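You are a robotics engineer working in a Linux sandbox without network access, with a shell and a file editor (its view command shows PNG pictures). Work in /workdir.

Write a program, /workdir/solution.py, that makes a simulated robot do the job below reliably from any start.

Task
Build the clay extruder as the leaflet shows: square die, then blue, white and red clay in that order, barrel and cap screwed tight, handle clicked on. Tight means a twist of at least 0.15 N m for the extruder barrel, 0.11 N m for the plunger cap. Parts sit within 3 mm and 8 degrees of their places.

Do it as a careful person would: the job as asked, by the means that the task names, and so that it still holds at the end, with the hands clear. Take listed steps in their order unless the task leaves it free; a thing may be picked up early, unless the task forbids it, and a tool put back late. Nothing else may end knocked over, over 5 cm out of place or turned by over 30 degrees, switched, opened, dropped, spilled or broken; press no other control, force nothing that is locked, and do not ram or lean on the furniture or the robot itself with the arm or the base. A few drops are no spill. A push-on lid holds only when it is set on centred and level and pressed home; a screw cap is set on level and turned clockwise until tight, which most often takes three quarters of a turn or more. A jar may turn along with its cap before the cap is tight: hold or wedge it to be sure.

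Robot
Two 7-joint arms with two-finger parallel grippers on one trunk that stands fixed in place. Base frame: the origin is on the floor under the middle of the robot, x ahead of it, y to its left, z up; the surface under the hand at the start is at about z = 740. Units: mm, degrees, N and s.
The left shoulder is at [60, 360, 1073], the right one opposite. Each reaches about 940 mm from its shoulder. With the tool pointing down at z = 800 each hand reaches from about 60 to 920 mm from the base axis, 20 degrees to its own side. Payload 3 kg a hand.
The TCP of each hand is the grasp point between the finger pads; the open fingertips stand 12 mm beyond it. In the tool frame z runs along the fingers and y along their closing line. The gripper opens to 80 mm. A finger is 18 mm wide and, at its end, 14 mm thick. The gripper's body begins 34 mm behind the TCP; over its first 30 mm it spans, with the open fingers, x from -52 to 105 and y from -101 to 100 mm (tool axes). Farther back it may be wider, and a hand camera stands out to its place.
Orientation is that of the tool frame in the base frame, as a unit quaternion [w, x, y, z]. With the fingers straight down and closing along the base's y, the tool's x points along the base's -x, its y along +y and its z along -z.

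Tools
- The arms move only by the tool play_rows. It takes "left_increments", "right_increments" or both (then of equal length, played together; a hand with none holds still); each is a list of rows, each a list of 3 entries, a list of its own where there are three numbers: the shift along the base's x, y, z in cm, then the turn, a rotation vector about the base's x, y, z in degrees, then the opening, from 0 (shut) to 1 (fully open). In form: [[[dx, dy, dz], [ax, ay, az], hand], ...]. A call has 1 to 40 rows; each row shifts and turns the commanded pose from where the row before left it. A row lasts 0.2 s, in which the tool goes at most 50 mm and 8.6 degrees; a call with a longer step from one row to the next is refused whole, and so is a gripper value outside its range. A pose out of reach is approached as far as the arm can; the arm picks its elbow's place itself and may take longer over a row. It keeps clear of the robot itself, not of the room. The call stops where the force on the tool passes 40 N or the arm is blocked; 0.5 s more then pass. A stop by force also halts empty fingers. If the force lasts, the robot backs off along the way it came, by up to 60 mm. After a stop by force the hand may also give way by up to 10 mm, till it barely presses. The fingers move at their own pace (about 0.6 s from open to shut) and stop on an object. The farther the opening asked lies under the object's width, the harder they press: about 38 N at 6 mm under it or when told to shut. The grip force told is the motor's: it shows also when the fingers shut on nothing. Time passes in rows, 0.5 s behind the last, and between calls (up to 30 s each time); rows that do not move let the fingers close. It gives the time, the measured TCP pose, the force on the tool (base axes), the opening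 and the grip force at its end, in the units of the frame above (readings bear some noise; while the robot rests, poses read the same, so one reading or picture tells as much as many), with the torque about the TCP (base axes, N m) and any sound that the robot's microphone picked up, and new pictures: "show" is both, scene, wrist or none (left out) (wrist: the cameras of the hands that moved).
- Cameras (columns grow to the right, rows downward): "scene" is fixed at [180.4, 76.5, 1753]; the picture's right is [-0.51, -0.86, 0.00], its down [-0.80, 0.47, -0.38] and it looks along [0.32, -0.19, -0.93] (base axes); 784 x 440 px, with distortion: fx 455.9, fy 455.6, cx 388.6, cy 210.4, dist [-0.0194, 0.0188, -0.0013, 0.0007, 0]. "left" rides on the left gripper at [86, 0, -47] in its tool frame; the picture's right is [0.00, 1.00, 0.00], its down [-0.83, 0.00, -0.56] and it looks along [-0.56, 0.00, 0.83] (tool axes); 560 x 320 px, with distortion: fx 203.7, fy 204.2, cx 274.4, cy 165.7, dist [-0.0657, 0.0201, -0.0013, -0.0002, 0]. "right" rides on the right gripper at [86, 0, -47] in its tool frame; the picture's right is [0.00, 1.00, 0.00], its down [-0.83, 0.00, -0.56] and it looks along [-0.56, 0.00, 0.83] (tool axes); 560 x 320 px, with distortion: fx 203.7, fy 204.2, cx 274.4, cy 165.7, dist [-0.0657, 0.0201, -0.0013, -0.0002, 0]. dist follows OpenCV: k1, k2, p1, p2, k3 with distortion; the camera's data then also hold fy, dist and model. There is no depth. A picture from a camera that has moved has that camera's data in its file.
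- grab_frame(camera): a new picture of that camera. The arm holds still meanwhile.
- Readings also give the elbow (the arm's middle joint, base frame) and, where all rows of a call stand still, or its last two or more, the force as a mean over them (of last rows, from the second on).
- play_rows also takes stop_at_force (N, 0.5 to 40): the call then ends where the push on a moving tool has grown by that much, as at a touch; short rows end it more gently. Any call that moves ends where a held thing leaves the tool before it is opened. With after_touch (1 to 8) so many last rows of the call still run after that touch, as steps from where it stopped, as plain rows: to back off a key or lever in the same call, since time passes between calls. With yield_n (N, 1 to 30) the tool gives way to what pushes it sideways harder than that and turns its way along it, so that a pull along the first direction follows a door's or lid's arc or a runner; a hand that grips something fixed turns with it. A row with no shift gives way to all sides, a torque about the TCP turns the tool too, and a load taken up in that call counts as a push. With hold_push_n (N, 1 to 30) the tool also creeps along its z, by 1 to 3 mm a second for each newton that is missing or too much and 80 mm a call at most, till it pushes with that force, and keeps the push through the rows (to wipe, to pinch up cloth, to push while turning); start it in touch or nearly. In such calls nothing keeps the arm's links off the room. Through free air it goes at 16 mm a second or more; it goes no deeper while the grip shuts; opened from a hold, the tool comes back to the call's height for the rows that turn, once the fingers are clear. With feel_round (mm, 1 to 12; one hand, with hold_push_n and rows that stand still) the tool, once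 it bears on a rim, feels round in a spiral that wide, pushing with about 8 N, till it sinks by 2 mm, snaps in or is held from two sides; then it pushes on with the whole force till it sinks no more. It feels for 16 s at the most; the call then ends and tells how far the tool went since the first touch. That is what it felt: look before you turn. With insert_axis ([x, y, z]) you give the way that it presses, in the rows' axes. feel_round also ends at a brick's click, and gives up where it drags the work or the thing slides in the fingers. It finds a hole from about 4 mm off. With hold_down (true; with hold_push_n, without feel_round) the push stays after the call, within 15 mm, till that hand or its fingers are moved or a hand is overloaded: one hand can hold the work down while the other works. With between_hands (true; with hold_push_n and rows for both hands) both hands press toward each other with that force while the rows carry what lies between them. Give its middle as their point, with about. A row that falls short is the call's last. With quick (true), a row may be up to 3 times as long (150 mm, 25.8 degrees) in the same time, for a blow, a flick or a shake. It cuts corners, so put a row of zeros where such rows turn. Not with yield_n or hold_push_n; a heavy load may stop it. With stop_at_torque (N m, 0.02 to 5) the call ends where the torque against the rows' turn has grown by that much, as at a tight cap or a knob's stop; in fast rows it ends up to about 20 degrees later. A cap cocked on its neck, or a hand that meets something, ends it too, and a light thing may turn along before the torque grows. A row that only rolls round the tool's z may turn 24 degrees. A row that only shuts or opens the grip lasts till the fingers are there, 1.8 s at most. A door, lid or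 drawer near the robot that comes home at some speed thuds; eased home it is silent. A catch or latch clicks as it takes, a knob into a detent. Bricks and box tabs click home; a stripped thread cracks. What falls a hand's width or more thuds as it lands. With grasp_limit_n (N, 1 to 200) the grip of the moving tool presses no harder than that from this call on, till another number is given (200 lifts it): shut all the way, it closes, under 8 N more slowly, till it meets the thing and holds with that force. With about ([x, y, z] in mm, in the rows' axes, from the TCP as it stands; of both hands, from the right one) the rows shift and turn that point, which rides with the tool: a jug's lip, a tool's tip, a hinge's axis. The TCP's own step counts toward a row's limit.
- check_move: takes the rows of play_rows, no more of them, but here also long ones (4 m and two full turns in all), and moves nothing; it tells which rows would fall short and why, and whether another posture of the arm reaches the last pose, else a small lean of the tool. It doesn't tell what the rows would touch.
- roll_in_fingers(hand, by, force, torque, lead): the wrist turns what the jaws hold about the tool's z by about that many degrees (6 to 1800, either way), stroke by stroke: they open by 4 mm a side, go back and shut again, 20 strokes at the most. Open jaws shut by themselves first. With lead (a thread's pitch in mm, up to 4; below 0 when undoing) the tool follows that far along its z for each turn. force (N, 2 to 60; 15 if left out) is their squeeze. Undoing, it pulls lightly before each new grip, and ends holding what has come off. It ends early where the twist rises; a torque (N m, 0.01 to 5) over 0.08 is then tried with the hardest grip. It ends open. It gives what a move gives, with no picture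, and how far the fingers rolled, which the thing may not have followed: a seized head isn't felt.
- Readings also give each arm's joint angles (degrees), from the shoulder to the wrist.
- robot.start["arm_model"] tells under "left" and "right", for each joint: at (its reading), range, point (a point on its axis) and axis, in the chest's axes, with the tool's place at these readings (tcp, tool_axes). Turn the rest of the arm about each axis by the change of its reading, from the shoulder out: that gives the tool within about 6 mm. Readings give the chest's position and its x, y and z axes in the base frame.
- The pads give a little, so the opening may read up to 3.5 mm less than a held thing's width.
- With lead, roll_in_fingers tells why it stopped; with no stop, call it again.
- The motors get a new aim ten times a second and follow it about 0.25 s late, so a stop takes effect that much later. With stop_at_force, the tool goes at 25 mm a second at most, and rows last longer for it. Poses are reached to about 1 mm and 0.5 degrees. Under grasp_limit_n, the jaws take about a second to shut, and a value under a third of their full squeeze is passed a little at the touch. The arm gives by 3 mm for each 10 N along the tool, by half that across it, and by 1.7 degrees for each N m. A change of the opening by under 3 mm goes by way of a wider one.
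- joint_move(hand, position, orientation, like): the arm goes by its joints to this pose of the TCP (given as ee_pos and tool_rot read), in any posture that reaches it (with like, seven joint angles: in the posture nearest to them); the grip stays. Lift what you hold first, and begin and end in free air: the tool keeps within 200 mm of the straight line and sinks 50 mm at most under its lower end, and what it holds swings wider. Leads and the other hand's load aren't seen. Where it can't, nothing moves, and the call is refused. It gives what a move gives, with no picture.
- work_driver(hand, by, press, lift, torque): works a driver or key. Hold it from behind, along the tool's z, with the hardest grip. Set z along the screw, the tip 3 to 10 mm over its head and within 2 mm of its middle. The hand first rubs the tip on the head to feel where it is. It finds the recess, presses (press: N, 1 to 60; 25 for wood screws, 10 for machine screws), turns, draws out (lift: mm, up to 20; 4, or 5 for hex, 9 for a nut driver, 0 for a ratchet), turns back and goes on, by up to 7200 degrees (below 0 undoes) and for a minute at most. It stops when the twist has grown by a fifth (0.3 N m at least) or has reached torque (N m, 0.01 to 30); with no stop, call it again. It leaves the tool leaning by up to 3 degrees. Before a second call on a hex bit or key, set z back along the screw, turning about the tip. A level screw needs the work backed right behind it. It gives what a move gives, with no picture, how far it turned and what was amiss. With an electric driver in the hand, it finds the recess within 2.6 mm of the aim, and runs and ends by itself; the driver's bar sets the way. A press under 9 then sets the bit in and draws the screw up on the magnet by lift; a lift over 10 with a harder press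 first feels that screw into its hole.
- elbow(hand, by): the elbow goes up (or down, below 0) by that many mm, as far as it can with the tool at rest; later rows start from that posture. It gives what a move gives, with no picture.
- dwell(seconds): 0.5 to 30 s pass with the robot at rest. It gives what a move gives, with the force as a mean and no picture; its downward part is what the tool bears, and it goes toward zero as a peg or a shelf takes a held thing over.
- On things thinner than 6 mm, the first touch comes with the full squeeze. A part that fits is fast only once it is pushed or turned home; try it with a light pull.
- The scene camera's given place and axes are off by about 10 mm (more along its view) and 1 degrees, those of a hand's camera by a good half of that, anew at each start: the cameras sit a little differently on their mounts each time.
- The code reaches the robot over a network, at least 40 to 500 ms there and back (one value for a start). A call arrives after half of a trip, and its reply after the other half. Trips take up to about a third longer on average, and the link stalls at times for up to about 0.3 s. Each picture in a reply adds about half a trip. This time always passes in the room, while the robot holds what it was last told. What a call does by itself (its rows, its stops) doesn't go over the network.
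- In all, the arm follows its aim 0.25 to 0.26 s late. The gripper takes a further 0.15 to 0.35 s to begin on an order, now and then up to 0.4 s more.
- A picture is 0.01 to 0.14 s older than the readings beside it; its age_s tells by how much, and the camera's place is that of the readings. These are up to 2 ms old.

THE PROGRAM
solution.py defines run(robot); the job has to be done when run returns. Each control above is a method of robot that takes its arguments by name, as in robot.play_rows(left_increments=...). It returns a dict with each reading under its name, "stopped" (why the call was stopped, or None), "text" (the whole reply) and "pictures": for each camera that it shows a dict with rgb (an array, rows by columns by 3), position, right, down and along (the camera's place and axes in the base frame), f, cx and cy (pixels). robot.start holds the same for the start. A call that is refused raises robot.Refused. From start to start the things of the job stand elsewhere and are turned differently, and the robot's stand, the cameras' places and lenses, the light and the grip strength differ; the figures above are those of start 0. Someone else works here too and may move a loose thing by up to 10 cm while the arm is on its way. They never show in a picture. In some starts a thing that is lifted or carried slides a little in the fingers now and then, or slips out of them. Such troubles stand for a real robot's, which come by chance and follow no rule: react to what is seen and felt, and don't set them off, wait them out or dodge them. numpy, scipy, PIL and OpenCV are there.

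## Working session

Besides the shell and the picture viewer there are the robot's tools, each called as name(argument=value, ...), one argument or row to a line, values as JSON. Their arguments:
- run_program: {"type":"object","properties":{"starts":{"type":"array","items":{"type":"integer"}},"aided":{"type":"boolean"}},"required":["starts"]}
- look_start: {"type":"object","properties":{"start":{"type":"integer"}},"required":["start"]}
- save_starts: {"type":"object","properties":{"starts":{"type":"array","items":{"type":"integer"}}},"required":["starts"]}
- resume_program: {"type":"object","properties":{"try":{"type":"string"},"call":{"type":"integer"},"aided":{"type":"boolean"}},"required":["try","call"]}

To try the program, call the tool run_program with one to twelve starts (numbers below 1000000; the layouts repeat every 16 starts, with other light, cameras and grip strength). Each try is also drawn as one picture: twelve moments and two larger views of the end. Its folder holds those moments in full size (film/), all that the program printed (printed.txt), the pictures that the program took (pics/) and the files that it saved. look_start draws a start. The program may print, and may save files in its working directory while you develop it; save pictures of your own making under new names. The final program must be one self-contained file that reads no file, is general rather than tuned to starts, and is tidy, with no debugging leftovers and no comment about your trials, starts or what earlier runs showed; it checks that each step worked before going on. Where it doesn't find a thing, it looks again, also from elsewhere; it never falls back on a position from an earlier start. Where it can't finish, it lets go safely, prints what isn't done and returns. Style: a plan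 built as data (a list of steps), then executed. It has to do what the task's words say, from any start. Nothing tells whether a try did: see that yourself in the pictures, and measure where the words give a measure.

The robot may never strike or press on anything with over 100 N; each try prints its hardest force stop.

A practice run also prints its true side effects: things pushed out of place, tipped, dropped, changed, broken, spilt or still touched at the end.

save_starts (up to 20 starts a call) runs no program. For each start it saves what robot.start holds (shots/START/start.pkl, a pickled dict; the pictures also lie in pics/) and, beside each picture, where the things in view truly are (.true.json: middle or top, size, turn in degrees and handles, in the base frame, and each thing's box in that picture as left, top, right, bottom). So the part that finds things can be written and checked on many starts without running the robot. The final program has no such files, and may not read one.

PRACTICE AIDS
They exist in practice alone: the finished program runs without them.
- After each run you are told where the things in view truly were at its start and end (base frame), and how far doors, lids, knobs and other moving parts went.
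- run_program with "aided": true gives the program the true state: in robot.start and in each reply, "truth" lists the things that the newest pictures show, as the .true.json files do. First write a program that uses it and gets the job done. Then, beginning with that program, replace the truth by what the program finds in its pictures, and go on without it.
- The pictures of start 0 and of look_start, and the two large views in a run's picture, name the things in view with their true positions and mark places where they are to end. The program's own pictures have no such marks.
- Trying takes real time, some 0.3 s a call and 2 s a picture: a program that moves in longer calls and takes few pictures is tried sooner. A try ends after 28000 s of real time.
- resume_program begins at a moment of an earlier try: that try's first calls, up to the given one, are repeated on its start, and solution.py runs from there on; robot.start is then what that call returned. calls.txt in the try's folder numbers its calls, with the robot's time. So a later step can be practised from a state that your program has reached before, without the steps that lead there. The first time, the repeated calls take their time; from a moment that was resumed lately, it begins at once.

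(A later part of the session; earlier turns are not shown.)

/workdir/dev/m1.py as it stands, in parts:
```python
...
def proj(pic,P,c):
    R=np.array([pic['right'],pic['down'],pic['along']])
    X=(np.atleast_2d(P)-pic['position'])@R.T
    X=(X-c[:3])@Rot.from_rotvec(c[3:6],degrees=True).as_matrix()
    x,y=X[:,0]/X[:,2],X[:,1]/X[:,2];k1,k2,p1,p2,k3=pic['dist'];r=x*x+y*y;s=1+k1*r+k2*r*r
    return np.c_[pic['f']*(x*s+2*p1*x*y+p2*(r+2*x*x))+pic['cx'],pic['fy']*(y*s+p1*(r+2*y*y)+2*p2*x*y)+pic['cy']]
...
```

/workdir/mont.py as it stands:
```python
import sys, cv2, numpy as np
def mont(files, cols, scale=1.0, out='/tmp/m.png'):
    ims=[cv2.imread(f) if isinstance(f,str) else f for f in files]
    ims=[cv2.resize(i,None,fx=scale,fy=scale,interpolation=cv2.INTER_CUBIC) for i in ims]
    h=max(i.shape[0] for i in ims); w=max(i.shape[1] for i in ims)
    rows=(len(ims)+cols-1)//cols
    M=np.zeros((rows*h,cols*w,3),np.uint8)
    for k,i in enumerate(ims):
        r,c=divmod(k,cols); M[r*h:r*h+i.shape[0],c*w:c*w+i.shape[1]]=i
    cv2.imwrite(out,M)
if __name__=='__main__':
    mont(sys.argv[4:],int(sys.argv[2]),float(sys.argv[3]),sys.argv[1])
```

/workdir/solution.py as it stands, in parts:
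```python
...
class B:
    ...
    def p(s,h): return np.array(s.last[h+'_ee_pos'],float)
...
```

View /tmp/m.png

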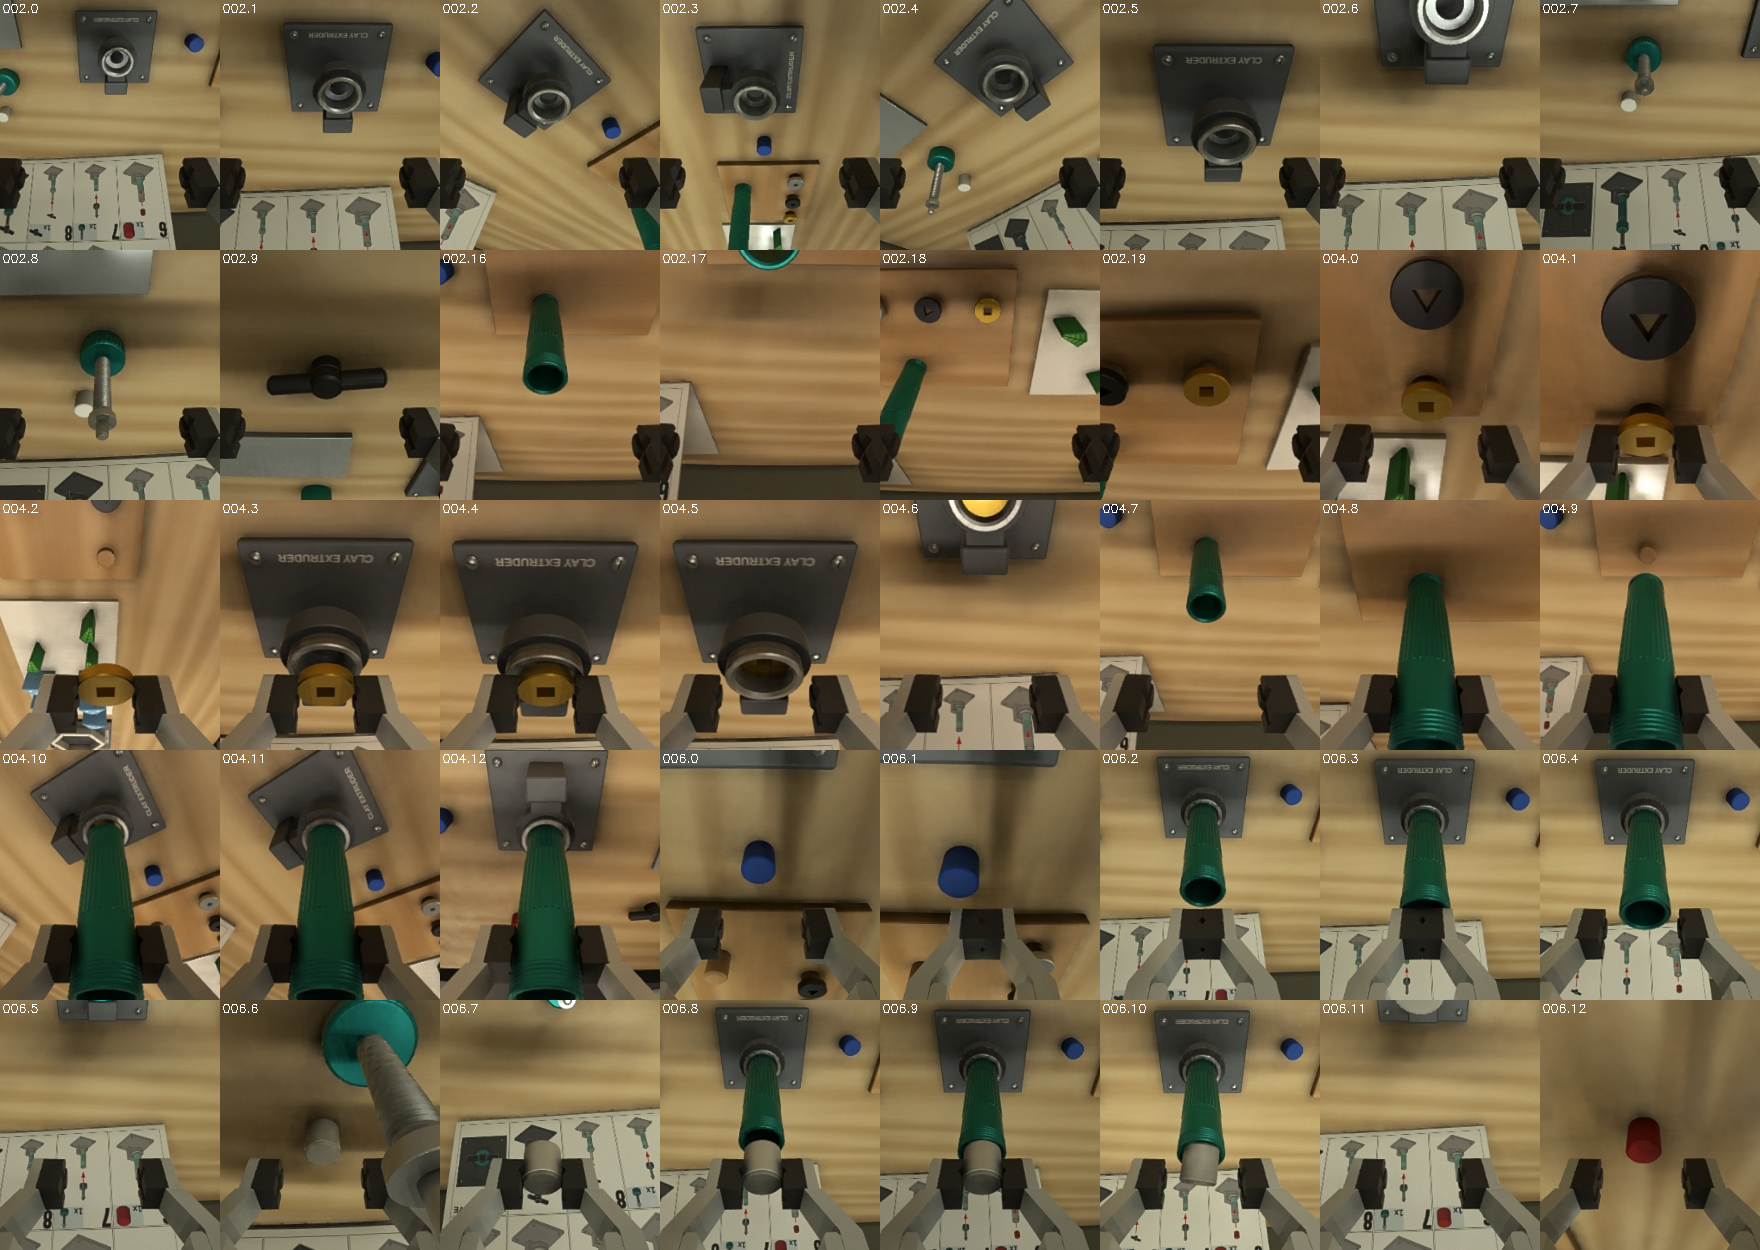

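```bash
mkdir -p /workdir/src; cd /workdir; cat > src/a_geometry.py <<'E'
"""Builds the clay extruder: square die, barrel, blue, white and red clay, cap, handle.

Lengths are in mm, angles in degrees. A pose is a 4 x 4 matrix; a part's own frame has its
origin in the middle of its foot and z along its axis.
"""
from dataclasses import dataclass
from itertools import product

import cv2
import numpy as np
from numpy.linalg import inv, norm
from scipy.optimize import least_squares
from scipy.spatial import ConvexHull
from scipy.spatial.transform import Rotation

# ---------------------------------------------------------------------------- geometry

X, Y, Z = np.eye(3)
DOWN = np.diag([-1.0, 1.0, -1.0, 1.0])


class Failed(Exception):
    """A step did not work and may be tried again."""


def pose(shift=(0, 0, 0), turn=(0, 0, 0)):
    result = np.eye(4)
    result[:3, :3] = cv2.Rodrigues(np.radians(np.asarray(turn, float)))[0]
    result[:3, 3] = shift
    return result


def spin(angle):
    return pose(turn=angle * Z)


def apply(place, points):
    return np.asarray(points, float) @ place[:3, :3].T + place[:3, 3]


def nudged(place, shift=(0, 0, 0), turn=(0, 0, 0), pivot=(0, 0, 0)):
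    """The pose turned about one of its own points and shifted, both in the outer axes."""
    middle = apply(place, pivot)
    return pose(middle + shift, turn) @ pose(-middle) @ place


def turn_between(start, end):
    return Rotation.from_matrix(end[:3, :3] @ start[:3, :3].T).as_rotvec(degrees=True)


def swing(start, end):
    """The shortest turn that takes one unit vector to another."""
    axis = np.cross(start, end)
    return axis / max(norm(axis), 1e-9) * np.degrees(np.arctan2(norm(axis), start @ end))


def tilt(place):
    return np.degrees(np.arccos(np.clip(place[2, 2], -1, 1)))


def bearing(vector):
    return np.degrees(np.arctan2(vector[1], vector[0]))


def wrapped(angle, period=360):
    return (angle + period / 2) % period - period / 2


def ramp(value, zero, one):
    return np.clip((value - zero) / (one - zero), 0, 1)


def circle(radius, height, count=48):
    angles = np.arange(count) * 2 * np.pi / count
    return np.c_[radius * np.cos(angles), radius * np.sin(angles), np.full(count, float(height))]


def lattice(xs, ys, zs, pitch=1e9):
    """Points on a box's faces, at most a pitch apart."""
    axes = [np.linspace(a, b, int(np.ceil(abs(b - a) / pitch)) + 1) for a, b in (xs, ys, zs)]
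    points = np.array(list(product(*axes)))
    return points[((points == points.min(0)) | (points == points.max(0))).any(1)]


class Piece:
    """A convex piece of a thing. A flat one is a mere mark: it has edges and hides nothing."""

    def __init__(self, corners, colour=None):
        self.corners, self.colour = corners, colour
        self.flat = np.linalg.matrix_rank(corners - corners[0], 1e-6) < 3
        if not self.flat:
            self.planes = np.unique(ConvexHull(corners).equations.round(6), axis=0)

    def holds(self, points):
        return (points @ self.planes[:, :3].T + self.planes[:, 3] <= 0).all(-1)

    def cuts(self, eye, points, margin=0.0, until=1.0):
        """Which of the lines of sight from the eye to the points pass through the piece."""
        rate = (points - eye) @ self.planes[:, :3].T
        reached = (margin - self.planes[:, :3] @ eye - self.planes[:, 3]) / np.where(rate == 0, 1e-9, rate)
        enters = np.where(rate < 0, reached, 0).max(1)
        return enters < np.minimum(np.where(rate >= 0, reached, np.inf).min(1), until)


def cylinder(radius, foot, top, colour=None, bevel=0.0, place=np.eye(4)):
    rings = [(radius - bevel, foot), (radius, foot + bevel), (radius, top - bevel), (radius - bevel, top)]
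    return Piece(apply(place, np.vstack([circle(*ring) for ring in sorted(set(rings))])), colour)


def block(xs, ys, zs, colour=None):
    return Piece(lattice(xs, ys, zs), colour)


def disc(radius, height):
    return Piece(circle(radius, height))


def finger(opening, sign):
    """The pad and the shank of one finger, in the tool's frame."""
    def across(near, far):
        return sign * (opening / 2 + near), sign * (opening / 2 + far)
    shank = np.vstack([lattice((-9, 9), across(3, 16), (-6, -6)), lattice((-11, 11), across(8, 30), (-45, -25))])
    return [block((-9, 9), across(0, 14), (-6, 12)), Piece(shank)]


E
cat > src/b_things.py <<'E'
# ---------------------------------------------------------------------------- the things

LYING = pose(turn=90 * Y)


@dataclass(frozen=True, eq=False)
class Part:
    name: str
    colour: str
    pieces: list
    length: float
    stances: list          # how it may rest: (pose over the ground, yaw after which it repeats)
    period: float = 0      # yaw after which it looks the same; 0 for a round part
    two_ended: bool = False
    grip_height: float = 0
    grip_width: float = 0
    max_pitch: float = 0   # of the fingers against its axis
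    squeeze: float = 200


def slug(colour):
    return Part(colour + ' clay', colour, [cylinder(9.5, 0, 20, colour, 0.8)], 20,
                [(pose(), 0), (pose(9.5 * Z) @ LYING, 180)],
                two_ended=True, grip_height=21, grip_width=19, max_pitch=60, squeeze=25)


DIE = Part('square die', 'brass', [cylinder(13, 0, 6, 'brass', 0.3), block((-4, 4), (-4, 4), (6, 6))], 6,
           [(pose(), 90)], period=90, two_ended=True, grip_height=14, grip_width=26, max_pitch=30)
BARREL = Part('barrel', 'green', [cylinder(12.9, 0, 105, 'green', 0.5)], 105,
              [(pose(), 0), (pose(13 * Z) @ LYING, 180)], grip_height=90, grip_width=26, max_pitch=60)
BLUE, WHITE, RED = slug('blue'), slug('white'), slug('red')
CAP = Part('cap', 'teal', [cylinder(18, 0, 17, 'teal', 1), cylinder(5, 17, 70, 'steel'),
                           cylinder(8, 70, 74.5, 'steel'), cylinder(3, 74.5, 83, 'steel')], 83,
           [(pose(), 0), (pose(18 * Z) @ LYING, 360)], grip_height=57, grip_width=10, max_pitch=45)
HANDLE = Part('handle', 'black', [cylinder(10, 0, 20, 'black', 1), cylinder(5.5, -35, 35, 'black', 1, pose(14 * Z) @ LYING)],
              20, [(pose(), 180)], period=180, grip_height=18, grip_width=20, max_pitch=15)
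PARTS = [DIE, BARREL, BLUE, WHITE, RED, CAP, HANDLE]

# The stand's frame lies on the table under its cup, with x toward the post.
PLATE = block((-44.6, 54.6), (-49.6, 49.6), (1, 6.4), 'dark')
RIM_HEIGHT = 56.0
RIM = [disc(17.45, RIM_HEIGHT), disc(14.84, RIM_HEIGHT)]
STAND_BODY = [cylinder(22, 33, 47), cylinder(17.4, 47, RIM_HEIGHT - 0.2), block((22, 46), (-13, 13), (6, 53))]


E
cat > src/c_sight.py <<'E'
# ---------------------------------------------------------------------------- seeing

def neutral(a, b):
    return ramp(a, -0.48, -0.36) * ramp(a, 0.06, -0.03) * ramp(b, 0.06, 0.16) * ramp(b, 0.65, 0.5)


# How well a pixel fits a colour, from its log lightness, red/green and blue/green against the wood's.
COLOURS = {
    'wood': lambda l, a, b: ramp(abs(a - 0.02), 0.22, 0.13) * ramp(b, 0.2, 0.11) * ramp(b, -0.4, -0.25),
    'blue': lambda l, a, b: ramp(b, 0.45, 0.7) * ramp(a, -0.1, -0.3) * ramp(a + b, -0.05, 0.12),
    'red': lambda l, a, b: ramp(a, 0.3, 0.6),
    'teal': lambda l, a, b: ramp(a, -0.4, -0.75) * ramp(b, 0.02, 0.14) * ramp(b, 0.65, 0.45),
    'green': lambda l, a, b: ramp(a, -0.3, -0.65) * ramp(b, 0.24, 0.1) * ramp(b, -0.4, -0.22),
    'brass': lambda l, a, b: ramp(b, -0.14, -0.36) * ramp(a, -0.3, -0.15) * ramp(a, 0.45, 0.3),
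    'white': lambda l, a, b: neutral(a, b) * ramp(l, -0.9, 0.3),
    'black': lambda l, a, b: neutral(a, np.maximum(b, 0.16)) * ramp(l, -0.35, -0.8),
    'dark': lambda l, a, b: neutral(a, b) * ramp(l, 0.1, -0.2),
    'steel': lambda l, a, b: neutral(a, b),
    'paper': lambda l, a, b: neutral(a, b) * ramp(l, -0.6, -0.3),
}


class View:
    """One picture of a hand's camera, undistorted.

    fix, shared by all pictures of that camera, corrects its given place (3), axes (3),
    focal length in percent (1) and centre (2).
    """

    def __init__(self, picture, tool, opening, fix):
        self.tool, self.fix = tool, fix
        self.given = np.eye(4)
        self.given[:3] = np.transpose([picture[key] for key in ('right', 'down', 'along', 'position')])
        self.focal = np.array([picture['f'], picture.get('fy', picture['f'])])
        self.centre = np.array([picture['cx'], picture['cy']])
        lens = np.array([[self.focal[0], 0, self.centre[0]], [0, self.focal[1], self.centre[1]], [0, 0, 1]])
        rgb = np.asarray(picture['rgb'], np.float32)
        self.size = rgb.shape[1::-1]
        source = cv2.initUndistortRectifyMap(lens, np.asarray(picture['dist'], float), None, lens,
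                                             self.size, cv2.CV_32FC1)
        self.rgb = cv2.remap(rgb, *source, cv2.INTER_LANCZOS4, borderMode=cv2.BORDER_REPLICATE).clip(0, 255)
        self.lab = cv2.GaussianBlur(cv2.cvtColor(self.rgb / 255, cv2.COLOR_RGB2Lab), (0, 0), 0.6)
        self.fingers = finger(opening + 1, 1) + finger(opening + 1, -1)
        self.free = np.zeros(rgb.shape[:2], np.float32)
        self.free[2:-2, 2:-2] = 1
        for piece in self.fingers:
            corners = cv2.convexHull(self.project(apply(tool, piece.corners)).round().astype(np.int32))
            cv2.fillConvexPoly(self.free, corners, 0)
            cv2.polylines(self.free, [corners], True, 0, 9)
        r, g, b = np.moveaxis(np.log(cv2.GaussianBlur(self.rgb, (0, 0), 0.8) + 6), -1, 0)
        tones = np.stack([(r + g + b) / 3, r - g, b - g], -1)
        wood = (abs(tones[..., 1] - 0.22) < 0.2) & (abs(tones[..., 2] + 0.48) < 0.24)
        self.tones = tones - np.median(tones[wood] if wood.sum() > 500 else tones.reshape(-1, 3), axis=0)

    def frame(self, fix=None):
        fix = self.fix if fix is None else fix
        return self.given @ pose(fix[:3], fix[3:6])

    @property
    def eye(self):
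        return self.frame()[:3, 3]

    def matrix(self, fix=None):
        fix = self.fix if fix is None else fix
        lens = np.eye(3)
        lens[[0, 1], [0, 1]] = self.focal * (1 + fix[6] / 100)
        lens[:2, 2] = self.centre + fix[7:9]
        return lens @ inv(self.frame(fix))[:3]

    def project(self, points, fix=None):
        matrix = self.matrix(fix)
        scaled = points @ matrix[:, :3].T + matrix[:, 3]
        return scaled[..., :2] / np.maximum(scaled[..., 2:], 1.0)

    def inside(self, pixels, border=4):
        return ((pixels > border) & (pixels < np.subtract(self.size, border + 1))).all(-1)

    def likeness(self, colour):
        return COLOURS[colour](*np.moveaxis(self.tones, -1, 0)).astype(np.float32)


def sample(image, pixels):
    pixels = np.atleast_2d(pixels).astype(np.float32)
    shaped = pixels if pixels.ndim == 3 else pixels[None]
    values = cv2.remap(image, shaped[..., 0], shaped[..., 1], cv2.INTER_CUBIC, borderMode=cv2.BORDER_REPLICATE)
    return values if pixels.ndim == 3 else values[0]


class Chart:
    """A square grid over the table; its arrays are indexed by y, then x."""

    def __init__(self, low, high, pitch):
        self.low, self.pitch = np.array(low, float), pitch
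        self.size = tuple(int(n) for n in np.ceil((np.array(high) - self.low) / pitch))

    def cells(self, points):
        return np.rint((points[..., :2] - self.low) / self.pitch).astype(np.int32)

    def point(self, column, row):
        return self.low + self.pitch * np.array([column, row])

    def read(self, array, points):
        cells = self.cells(points)
        return array[cells[..., 1].clip(0, self.size[1] - 1), cells[..., 0].clip(0, self.size[0] - 1)]

    def layer(self, views, images, height):
        """The mean of what the views show on a level plane, and how much of it they see."""
        plane = np.array([[self.pitch, 0, self.low[0]], [0, self.pitch, self.low[1]], [0, 0, height], [0, 0, 1]])
        columns, rows = np.arange(self.size[0])[None], np.arange(self.size[1])[:, None]
        total = np.zeros(self.size[::-1] + (2,), np.float32)
        for view, image in zip(views, images):
            warp = view.matrix() @ plane
            seen = cv2.warpPerspective(np.dstack([image * view.free, view.free]), warp, self.size,
                                       flags=cv2.INTER_LINEAR | cv2.WARP_INVERSE_MAP)
            depth = warp[2, 0] * columns + warp[2, 1] * rows + warp[2, 2]
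            x, y, z = view.eye - (*self.low, height)
            squared = (columns * self.pitch - x) ** 2 + (rows * self.pitch - y) ** 2 + z * z
            total += seen * ((depth > 20) * np.minimum(300 ** 2 / squared, 1.0))[..., None].astype(np.float32)
        return total[..., 0] / (total[..., 1] + 0.02), total[..., 1]


def matches(views, chart, template, yaws, count, spacing=20):
    """Best (score, x, y, yaw) of a template: a list of (colour, weight, points on one level)."""
    layers = {}
    for colour, _, points in template:
        if (colour, points[0, 2]) not in layers:
            images = [view.likeness(colour) for view in views]
            layers[colour, points[0, 2]] = chart.layer(views, images, points[0, 2])[0]
    half = int(max(norm(points[:, :2], axis=1).max() for _, _, points in template) / chart.pitch) + 2
    scores = []
    for yaw in yaws:
        kernels = {key: np.zeros((2 * half + 1,) * 2, np.float32) for key in layers}
        for colour, weight, points in template:
            cells = np.rint(apply(spin(yaw), points) / chart.pitch).astype(int) + half
            np.add.at(kernels[colour, points[0, 2]], (cells[:, 1], cells[:, 0]), weight / len(points))
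        scores.append(sum(cv2.filter2D(layers[key], -1, kernels[key], borderType=cv2.BORDER_CONSTANT)
                          for key in layers))
    best, which, found = np.max(scores, 0), np.argmax(scores, 0), []
    for _ in range(count):
        _, score, _, (column, row) = cv2.minMaxLoc(best)
        found.append((score, *chart.point(column, row), yaws[which[row, column]]))
        cv2.circle(best, (column, row), int(spacing / chart.pitch), -9, -1)
    return found


def outline(pieces, place, view, blockers=()):
    """A thing's visible edges: points in its own frame, outward normals in the picture, piece numbers.

    blockers are (pieces, pose) of whatever else may stand in the way.
    """
    eye, found = apply(inv(place), view.eye), []
    for number, piece in enumerate(pieces):
        pixels = view.project(apply(place, piece.corners))
        if abs(pixels).max() > 3000:
            continue
        order = cv2.convexHull(pixels.astype(np.float32), returnPoints=False)[:, 0]
        order = np.r_[order, order[0]]
        sides = np.diff(pixels[order], axis=0)
        lengths = np.r_[0, np.cumsum(norm(sides, axis=1))]
        count = int(np.clip(lengths[-1] / 1.5, 16, 120))
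        along = (np.arange(count) + 0.5) * lengths[-1] / count
        points = np.transpose([np.interp(along, lengths, piece.corners[order, k]) for k in range(3)])
        normals = sides[np.searchsorted(lengths, along) - 1] @ [[0, -1], [1, 0]]
        normals /= norm(normals, axis=1)[:, None] + 1e-9
        spots = view.project(apply(place, points))
        normals *= np.sign(((spots - pixels.mean(0)) * normals).sum())
        keep = view.inside(spots)
        for other in pieces:
            if other is not piece and not other.flat:
                blends = piece.colour is not None and other.colour == piece.colour
                keep &= ~other.cuts(eye, points, -0.3, 9 if blends else 1)
        for others, where in [(view.fingers, view.tool), *blockers]:
            back = inv(where)
            for other in others:
                if not other.flat:
                    keep &= ~other.cuts(apply(back, view.eye), apply(back @ place, points), 0.5)
        found.append((points[keep], normals[keep], np.full(keep.sum(), number)))
    if not found:
        return np.zeros((0, 3)), np.zeros((0, 2)), np.zeros(0, int)
    return tuple(np.concatenate(column) for column in zip(*found))


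def nearest_edges(view, pixels, normals, reach):
    """How far along each normal the clearest edge lies, and whether there is one."""
    steps = np.arange(-reach - 0.75, reach + 0.76, 0.25)
    profile = sample(view.lab, pixels[:, None] + steps[:, None] * normals[:, None])
    slope = norm((profile[:, 4:] - profile[:, :-4]) * (1, 1.5, 1.5), axis=2)
    steps = steps[2:-2]
    peaks = (slope[:, 1:-1] >= slope[:, :-2]) & (slope[:, 1:-1] > slope[:, 2:])
    best = (peaks * slope[:, 1:-1] * np.exp(-0.5 * (steps[1:-1] / reach) ** 2)).argmax(1) + 1
    rows = np.arange(len(best))
    before, at, after = (slope[rows, best + k] for k in (-1, 0, 1))
    offset = steps[best] + 0.125 * np.clip((before - after) / (before - 2 * at + after - 1e-9), -1, 1)
    return offset, peaks[rows, best - 1] * ramp(at, 1.5, 4.0)


def fit_edges(pieces, views, model, start, spread, reaches, blockers=()):
    """Adjusts numbers till a thing's edges lie on those in the pictures.

    model(numbers, view) gives the thing's pose and the camera's fix; spread tells how far each
    number may stray from its start. Gives the numbers and, view by view, which edge points fit.
    """
    start = numbers = np.array(start, float)

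    def measure(reach):
        measured = []
        for view in views:
            place, fix = model(numbers, view)
            points, normals, _ = outline(pieces, place, view, blockers)
            if len(points) > 5:
                pixels = view.project(apply(place, points), fix)
                offset, weight = nearest_edges(view, pixels, normals, reach)
                measured.append((view, points, normals, (pixels * normals).sum(1) + offset, weight, offset))
        return measured

    def errors(values):
        result = [0.3 * (values - start) / spread]
        for view, points, normals, targets, weight, _ in edges:
            place, fix = model(values, view)
            error = (view.project(apply(place, points), fix) * normals).sum(1) - targets
            result.append(weight * soft * np.sign(error) * np.sqrt(np.log1p((error / soft) ** 2)))
        return np.concatenate(result)

    for reach in reaches:
        edges, soft = measure(reach), reach / 3
        numbers = least_squares(errors, numbers, x_scale=spread, diff_step=None, max_nfev=12).x
    return numbers, {view: weight * ramp(abs(offset), 1.0, 0.5) for view, *_, weight, offset in measure(1.5)}


E
cat > src/d_find.py <<'E'
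# ---------------------------------------------------------------------------- finding things

TABLE_CHART = ((230, -680), (1150, 560))


def level(xs, ys, height, pitch=4):
    return np.array(list(product(np.arange(xs[0], xs[1] + 0.1, pitch), np.arange(ys[0], ys[1] + 0.1, pitch), [height])))


def fit_stand(views, stand, fixes, reaches, free=True):
    """Fits the stand and the fixes of the cameras to its edges. Gives its pose and how well it fits."""
    camera_spread = [5, 5, 5, 0.5, 0.5, 0.5, 0.3, 0.3, 0.3]
    slots = {id(fix): slice(4 + 9 * k, 13 + 9 * k) for k, fix in enumerate(fixes)}

    def model(numbers, view):
        return nudged(stand, numbers[:3], numbers[3] * Z), numbers[slots[id(view.fix)]] if id(view.fix) in slots else None

    spread = np.r_[[20, 20, 0.5, 10] if free else [1e-3] * 4, camera_spread * len(fixes)]
    numbers, fits = fit_edges([PLATE] + RIM, views, model, np.concatenate([np.zeros(4), *fixes]), spread,
                              reaches, [(STAND_BODY, stand)])
    for fix in fixes:
        fix[:] = numbers[slots[id(fix)]]
    return nudged(stand, numbers[:3], numbers[3] * Z), np.concatenate([[0], *fits.values()]).mean()


def spot_stand(views, table):
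    """The stand's rough pose: a dark square plate on the wood, with a post on the far side of its cup."""
    plate, around = level((-40, 50), (-45, 45), table + 4, 5), level((-55, 65), (-60, 60), table + 4, 5)
    around = around[(abs(around[:, :2] - (5, 0)) > 54).any(1)]
    template = [('dark', 1, plate), ('dark', -1, around)]
    score, x, y, yaw = matches(views, Chart(*TABLE_CHART, 3), template, np.arange(-42, 43, 3), 1)[0]
    return pose((x, y, table), yaw * Z), score


def spot_leaflets(views, table):
    """Poses of the leaflets' lower edges; each is a sheet of 420 by 300 mm that leans back."""
    template = [('paper', 0.25, level((0.58 * up,) * 2, (-200, 200), table + up, 5)) for up in (15, 60, 130, 220)]
    template += [('wood', 0.5, level((-20, -8), (-210, 210), table, 4)),
                 ('wood', 0.25, np.vstack([level((0, 20), (s * 226 - 6, s * 226 + 6), table) for s in (-1, 1)]))]
    found = matches(views, Chart(*TABLE_CHART, 4), template, np.arange(-40, 41, 2), 3, 330)
    return [(score, pose((x, y, table), yaw * Z)) for score, x, y, yaw in found]


E
cat > dev/build.sh <<'E'
#!/bin/sh
cd /workdir; cat src/[a-z]_*.py > dev/sol.py
if [ "$1" = final ]; then cp dev/sol.py solution.py; elif [ -n "$1" ]; then cat dev/sol.py dev/wrap.py $2 $3 > solution.py; fi
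E
chmod +x dev/build.sh; dev/build.sh
cat > dev/off.py <<'E'
import sys,pickle,time
sys.path[:0]=['/workdir','/workdir/dev']
from sol import *
from mont import mont
def toolof(r,s):
    T=np.eye(4);q=r[s+'_tool_rot'];T[:3,:3]=Rotation.from_quat([*q[1:],q[0]]).as_matrix();T[:3,3]=r[s+'_ee_pos'];return T
def load(f,fixes=None):
    fixes=fixes or {'left':np.zeros(9),'right':np.zeros(9)};V=[]
    for l in pickle.load(open(f,'rb')):
        if l['cam']=='scene': continue
        v=View(l['pic'],toolof(l['read'],l['cam']),l['read'][l['cam']+'_grip_width'],fixes[l['cam']]);v.tag,v.side,v.truth=l['tag'],l['cam'],l['truth'];V.append(v)
    return V,fixes
def draw(v,items,scale=1,crop=None):
    im=cv2.resize(v.rgb[...,::-1].astype('u1'),None,fx=scale,fy=scale,interpolation=cv2.INTER_CUBIC);c=None
    for pieces,place in items:
        P=outline(pieces,place,v)[0]
        px=(v.project(apply(place,P))+.5)*scale-.5
        if c is None: c=(v.project(apply(place,np.vstack([p.corners for p in pieces]).mean(0)))+.5)*scale
        for x,y in px.round().astype(int): im[y,x]=(255,0,255)
    if crop: im=cv2.getRectSubPix(im,(crop,crop),tuple(np.round(c)+.5))
    return im
E
cat > dev/t1.py <<'E'
from off import *
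ims=[]
for s in range(8):
    t=time.time();V,fx=load(f'/workdir/runs/007_start{s}/log.pkl');t1=time.time()
    st,sc=spot_stand(V,740);t2=time.time();lf=spot_leaflets(V,740);t3=time.time()
    st2,q=fit_stand(V,st,list(fx.values()),(5,4,3,2,1.5))
    print(s,st[:2,3],round(bearing(st[:,0])),round(sc,2),'->',st2[:3,3].round(1),round(bearing(st2[:,0]),1),round(q,2),[(round(a,2),b[:2,3],round(bearing(b[:,0]))) for a,b in lf],np.round([t1-t,t2-t1,t3-t2,time.time()-t3],1))
    print('   ',fx['right'].round(1),fx['left'].round(1),[(t['centre'],t['yaw']) for t in V[3].truth if t['name']=='leaflet'])
    LF=[Piece(np.array([[0,-210,0],[0,210,0],[150,210,260],[150,-210,260.]]))]
    ims.append(draw(V[4],[([PLATE]+RIM+STAND_BODY,st2)]+[(LF,b) for a,b in lf[:2]]))
ims.append((V[4].free*255).astype('u1')[...,None]//2+V[4].rgb[...,::-1].astype('u1')//2)
mont(ims,3)
E
cd dev; python3 t1.py
```

```text
0 [557. -86.] 0 0.82 -> [554.  -77.3 741. ] 0.0 0.89 [(1.59, array([ 782., -204.]), 6), (1.07, array([874., 112.]), -38), (1.04, array([498., 320.]), 10)] [0.3 0.3 0.6 0.4]
    [ 2.8 -3.4 -6.8 -0.   0.5  0.2  0.5  0.1 -0.4] [-0.6 -6.8  2.6 -0.5  0.3 -0.4  0.4 -0.1 -0.1] [([885.0, -185.0, 873.0], -86.0)]
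1 [611. -38.] 0 0.64 -> [603.2 -27.8 741.9] -0.1 0.82 [(1.61, array([798.,  68.]), -6), (1.21, array([934., 368.]), -40), (1.09, array([522., 288.]), 2)] [0.2 0.2 0.6 0.6]
    [  3.5  -4.9 -13.8  -0.    0.9  -0.2   0.5  -0.5  -0.3] [ -2.3  -3.4 -14.1   0.6   0.7   0.3   0.1   0.1  -0.1] [([895.0, 61.0, 873.0], -96.0)]
2 [725. -26.] -3 0.51 -> [706.2 -24.4 741.2] 0.0 0.67 [(1.45, array([898., -52.]), 0), (1.07, array([626., 324.]), 4), (1.04, array([ 650., -268.]), 2)] [0.1 0.2 0.6 0.7]
    [  7.6 -11.4  -9.6   0.5  -0.6  -0.6   0.7  -0.2   0.1] [ 5.6 -6.2 -6.6  0.7 -1.  -0.5 -0.2  0.  -0.2] [([1026.0, -61.0, 873.0], -82.0)]
3 [605. -38.] 0 0.63 -> [603.3 -32.4 742.8] 0.0 0.84 [(1.62, array([754.,  44.]), -6), (1.21, array([890., 348.]), -40), (1.1, array([ 534., -200.]), -8)] [0.1 0.2 0.6 0.6]
    [  2.3   3.3 -15.8   0.1   0.4  -0.2   0.8  -0.7  -0.6] [ 0.1 -1.6 -9.7  0.9  0.3 -0.4  0.3  0.  -0.3] [([856.0, 37.0, 873.0], -96.0)]
4 [659. -77.] 3 0.62 -> [655.5 -78.3 742.2] 0.0 0.89 [(1.62, array([ 802., -200.]), 18), (1.12, array([586., 324.]), 2), (1.03, array([874., 124.]), -40)] [0.1 0.2 0.6 0.5]
    [ 0.4 -3.4 -1.6 -0.1 -0.1  0.1  0.2 -0.6 -0.9] [-2.5 -1.9 -9.1 -0.3 -0.3 -0.3  0.4 -0.1 -0.1] [([905.0, -178.0, 873.0], -71.0)]
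5 [608. -29.] 0 0.75 -> [604.4 -29.1 742.3] 0.0 0.85 [(1.66, array([834.,  64.]), 4), (1.24, array([926., 380.]), -40), (1.1, array([526., 292.]), 6)] [0.1 0.2 0.6 0.6]
    [  0.   -6.9 -17.1  -0.4  -0.8  -0.1   1.1  -0.4   0.2] [-4.1 -1.7  0.7  0.1  0.3  0.2  0.2 -0.1  0. ] [([940.0, 71.0, 873.0], -87.0)]
6 [662. -35.] 0 0.67 -> [660.6 -24.7 742.4] 0.3 0.86 [(1.65, array([834., -28.]), -2), (1.1, array([550., 316.]), 0), (1.09, array([ 938., -340.]), 40)] [0.1 0.2 0.6 0.6]
    [ 7.4  0.8  1.4  0.2  1.  -0.4  0.2  0.9 -0.2] [ 4.9 -4.5 -6.9 -0.3  0.5 -0.2  0.  -0.  -0.1] [([934.0, -33.0, 873.0], -91.0)]
7 [ 755. -140.] 0 0.68 -> [ 755.6 -133.7  740.4] 0.0 0.85 [(1.45, array([ 902., -168.]), -2), (1.22, array([690., 284.]), 2), (1.01, array([ 682., -412.]), 0)] [0.1 0.2 0.6 0.7]
    [  5.4  -0.  -12.8  -0.1  -0.1   0.2   0.4   0.1   0.4] [ -3.7   2.  -10.7   0.3   0.5   0.5  -0.1  -0.1   0.3] [([1027.0, -184.0, 873.0], -83.0)]
```

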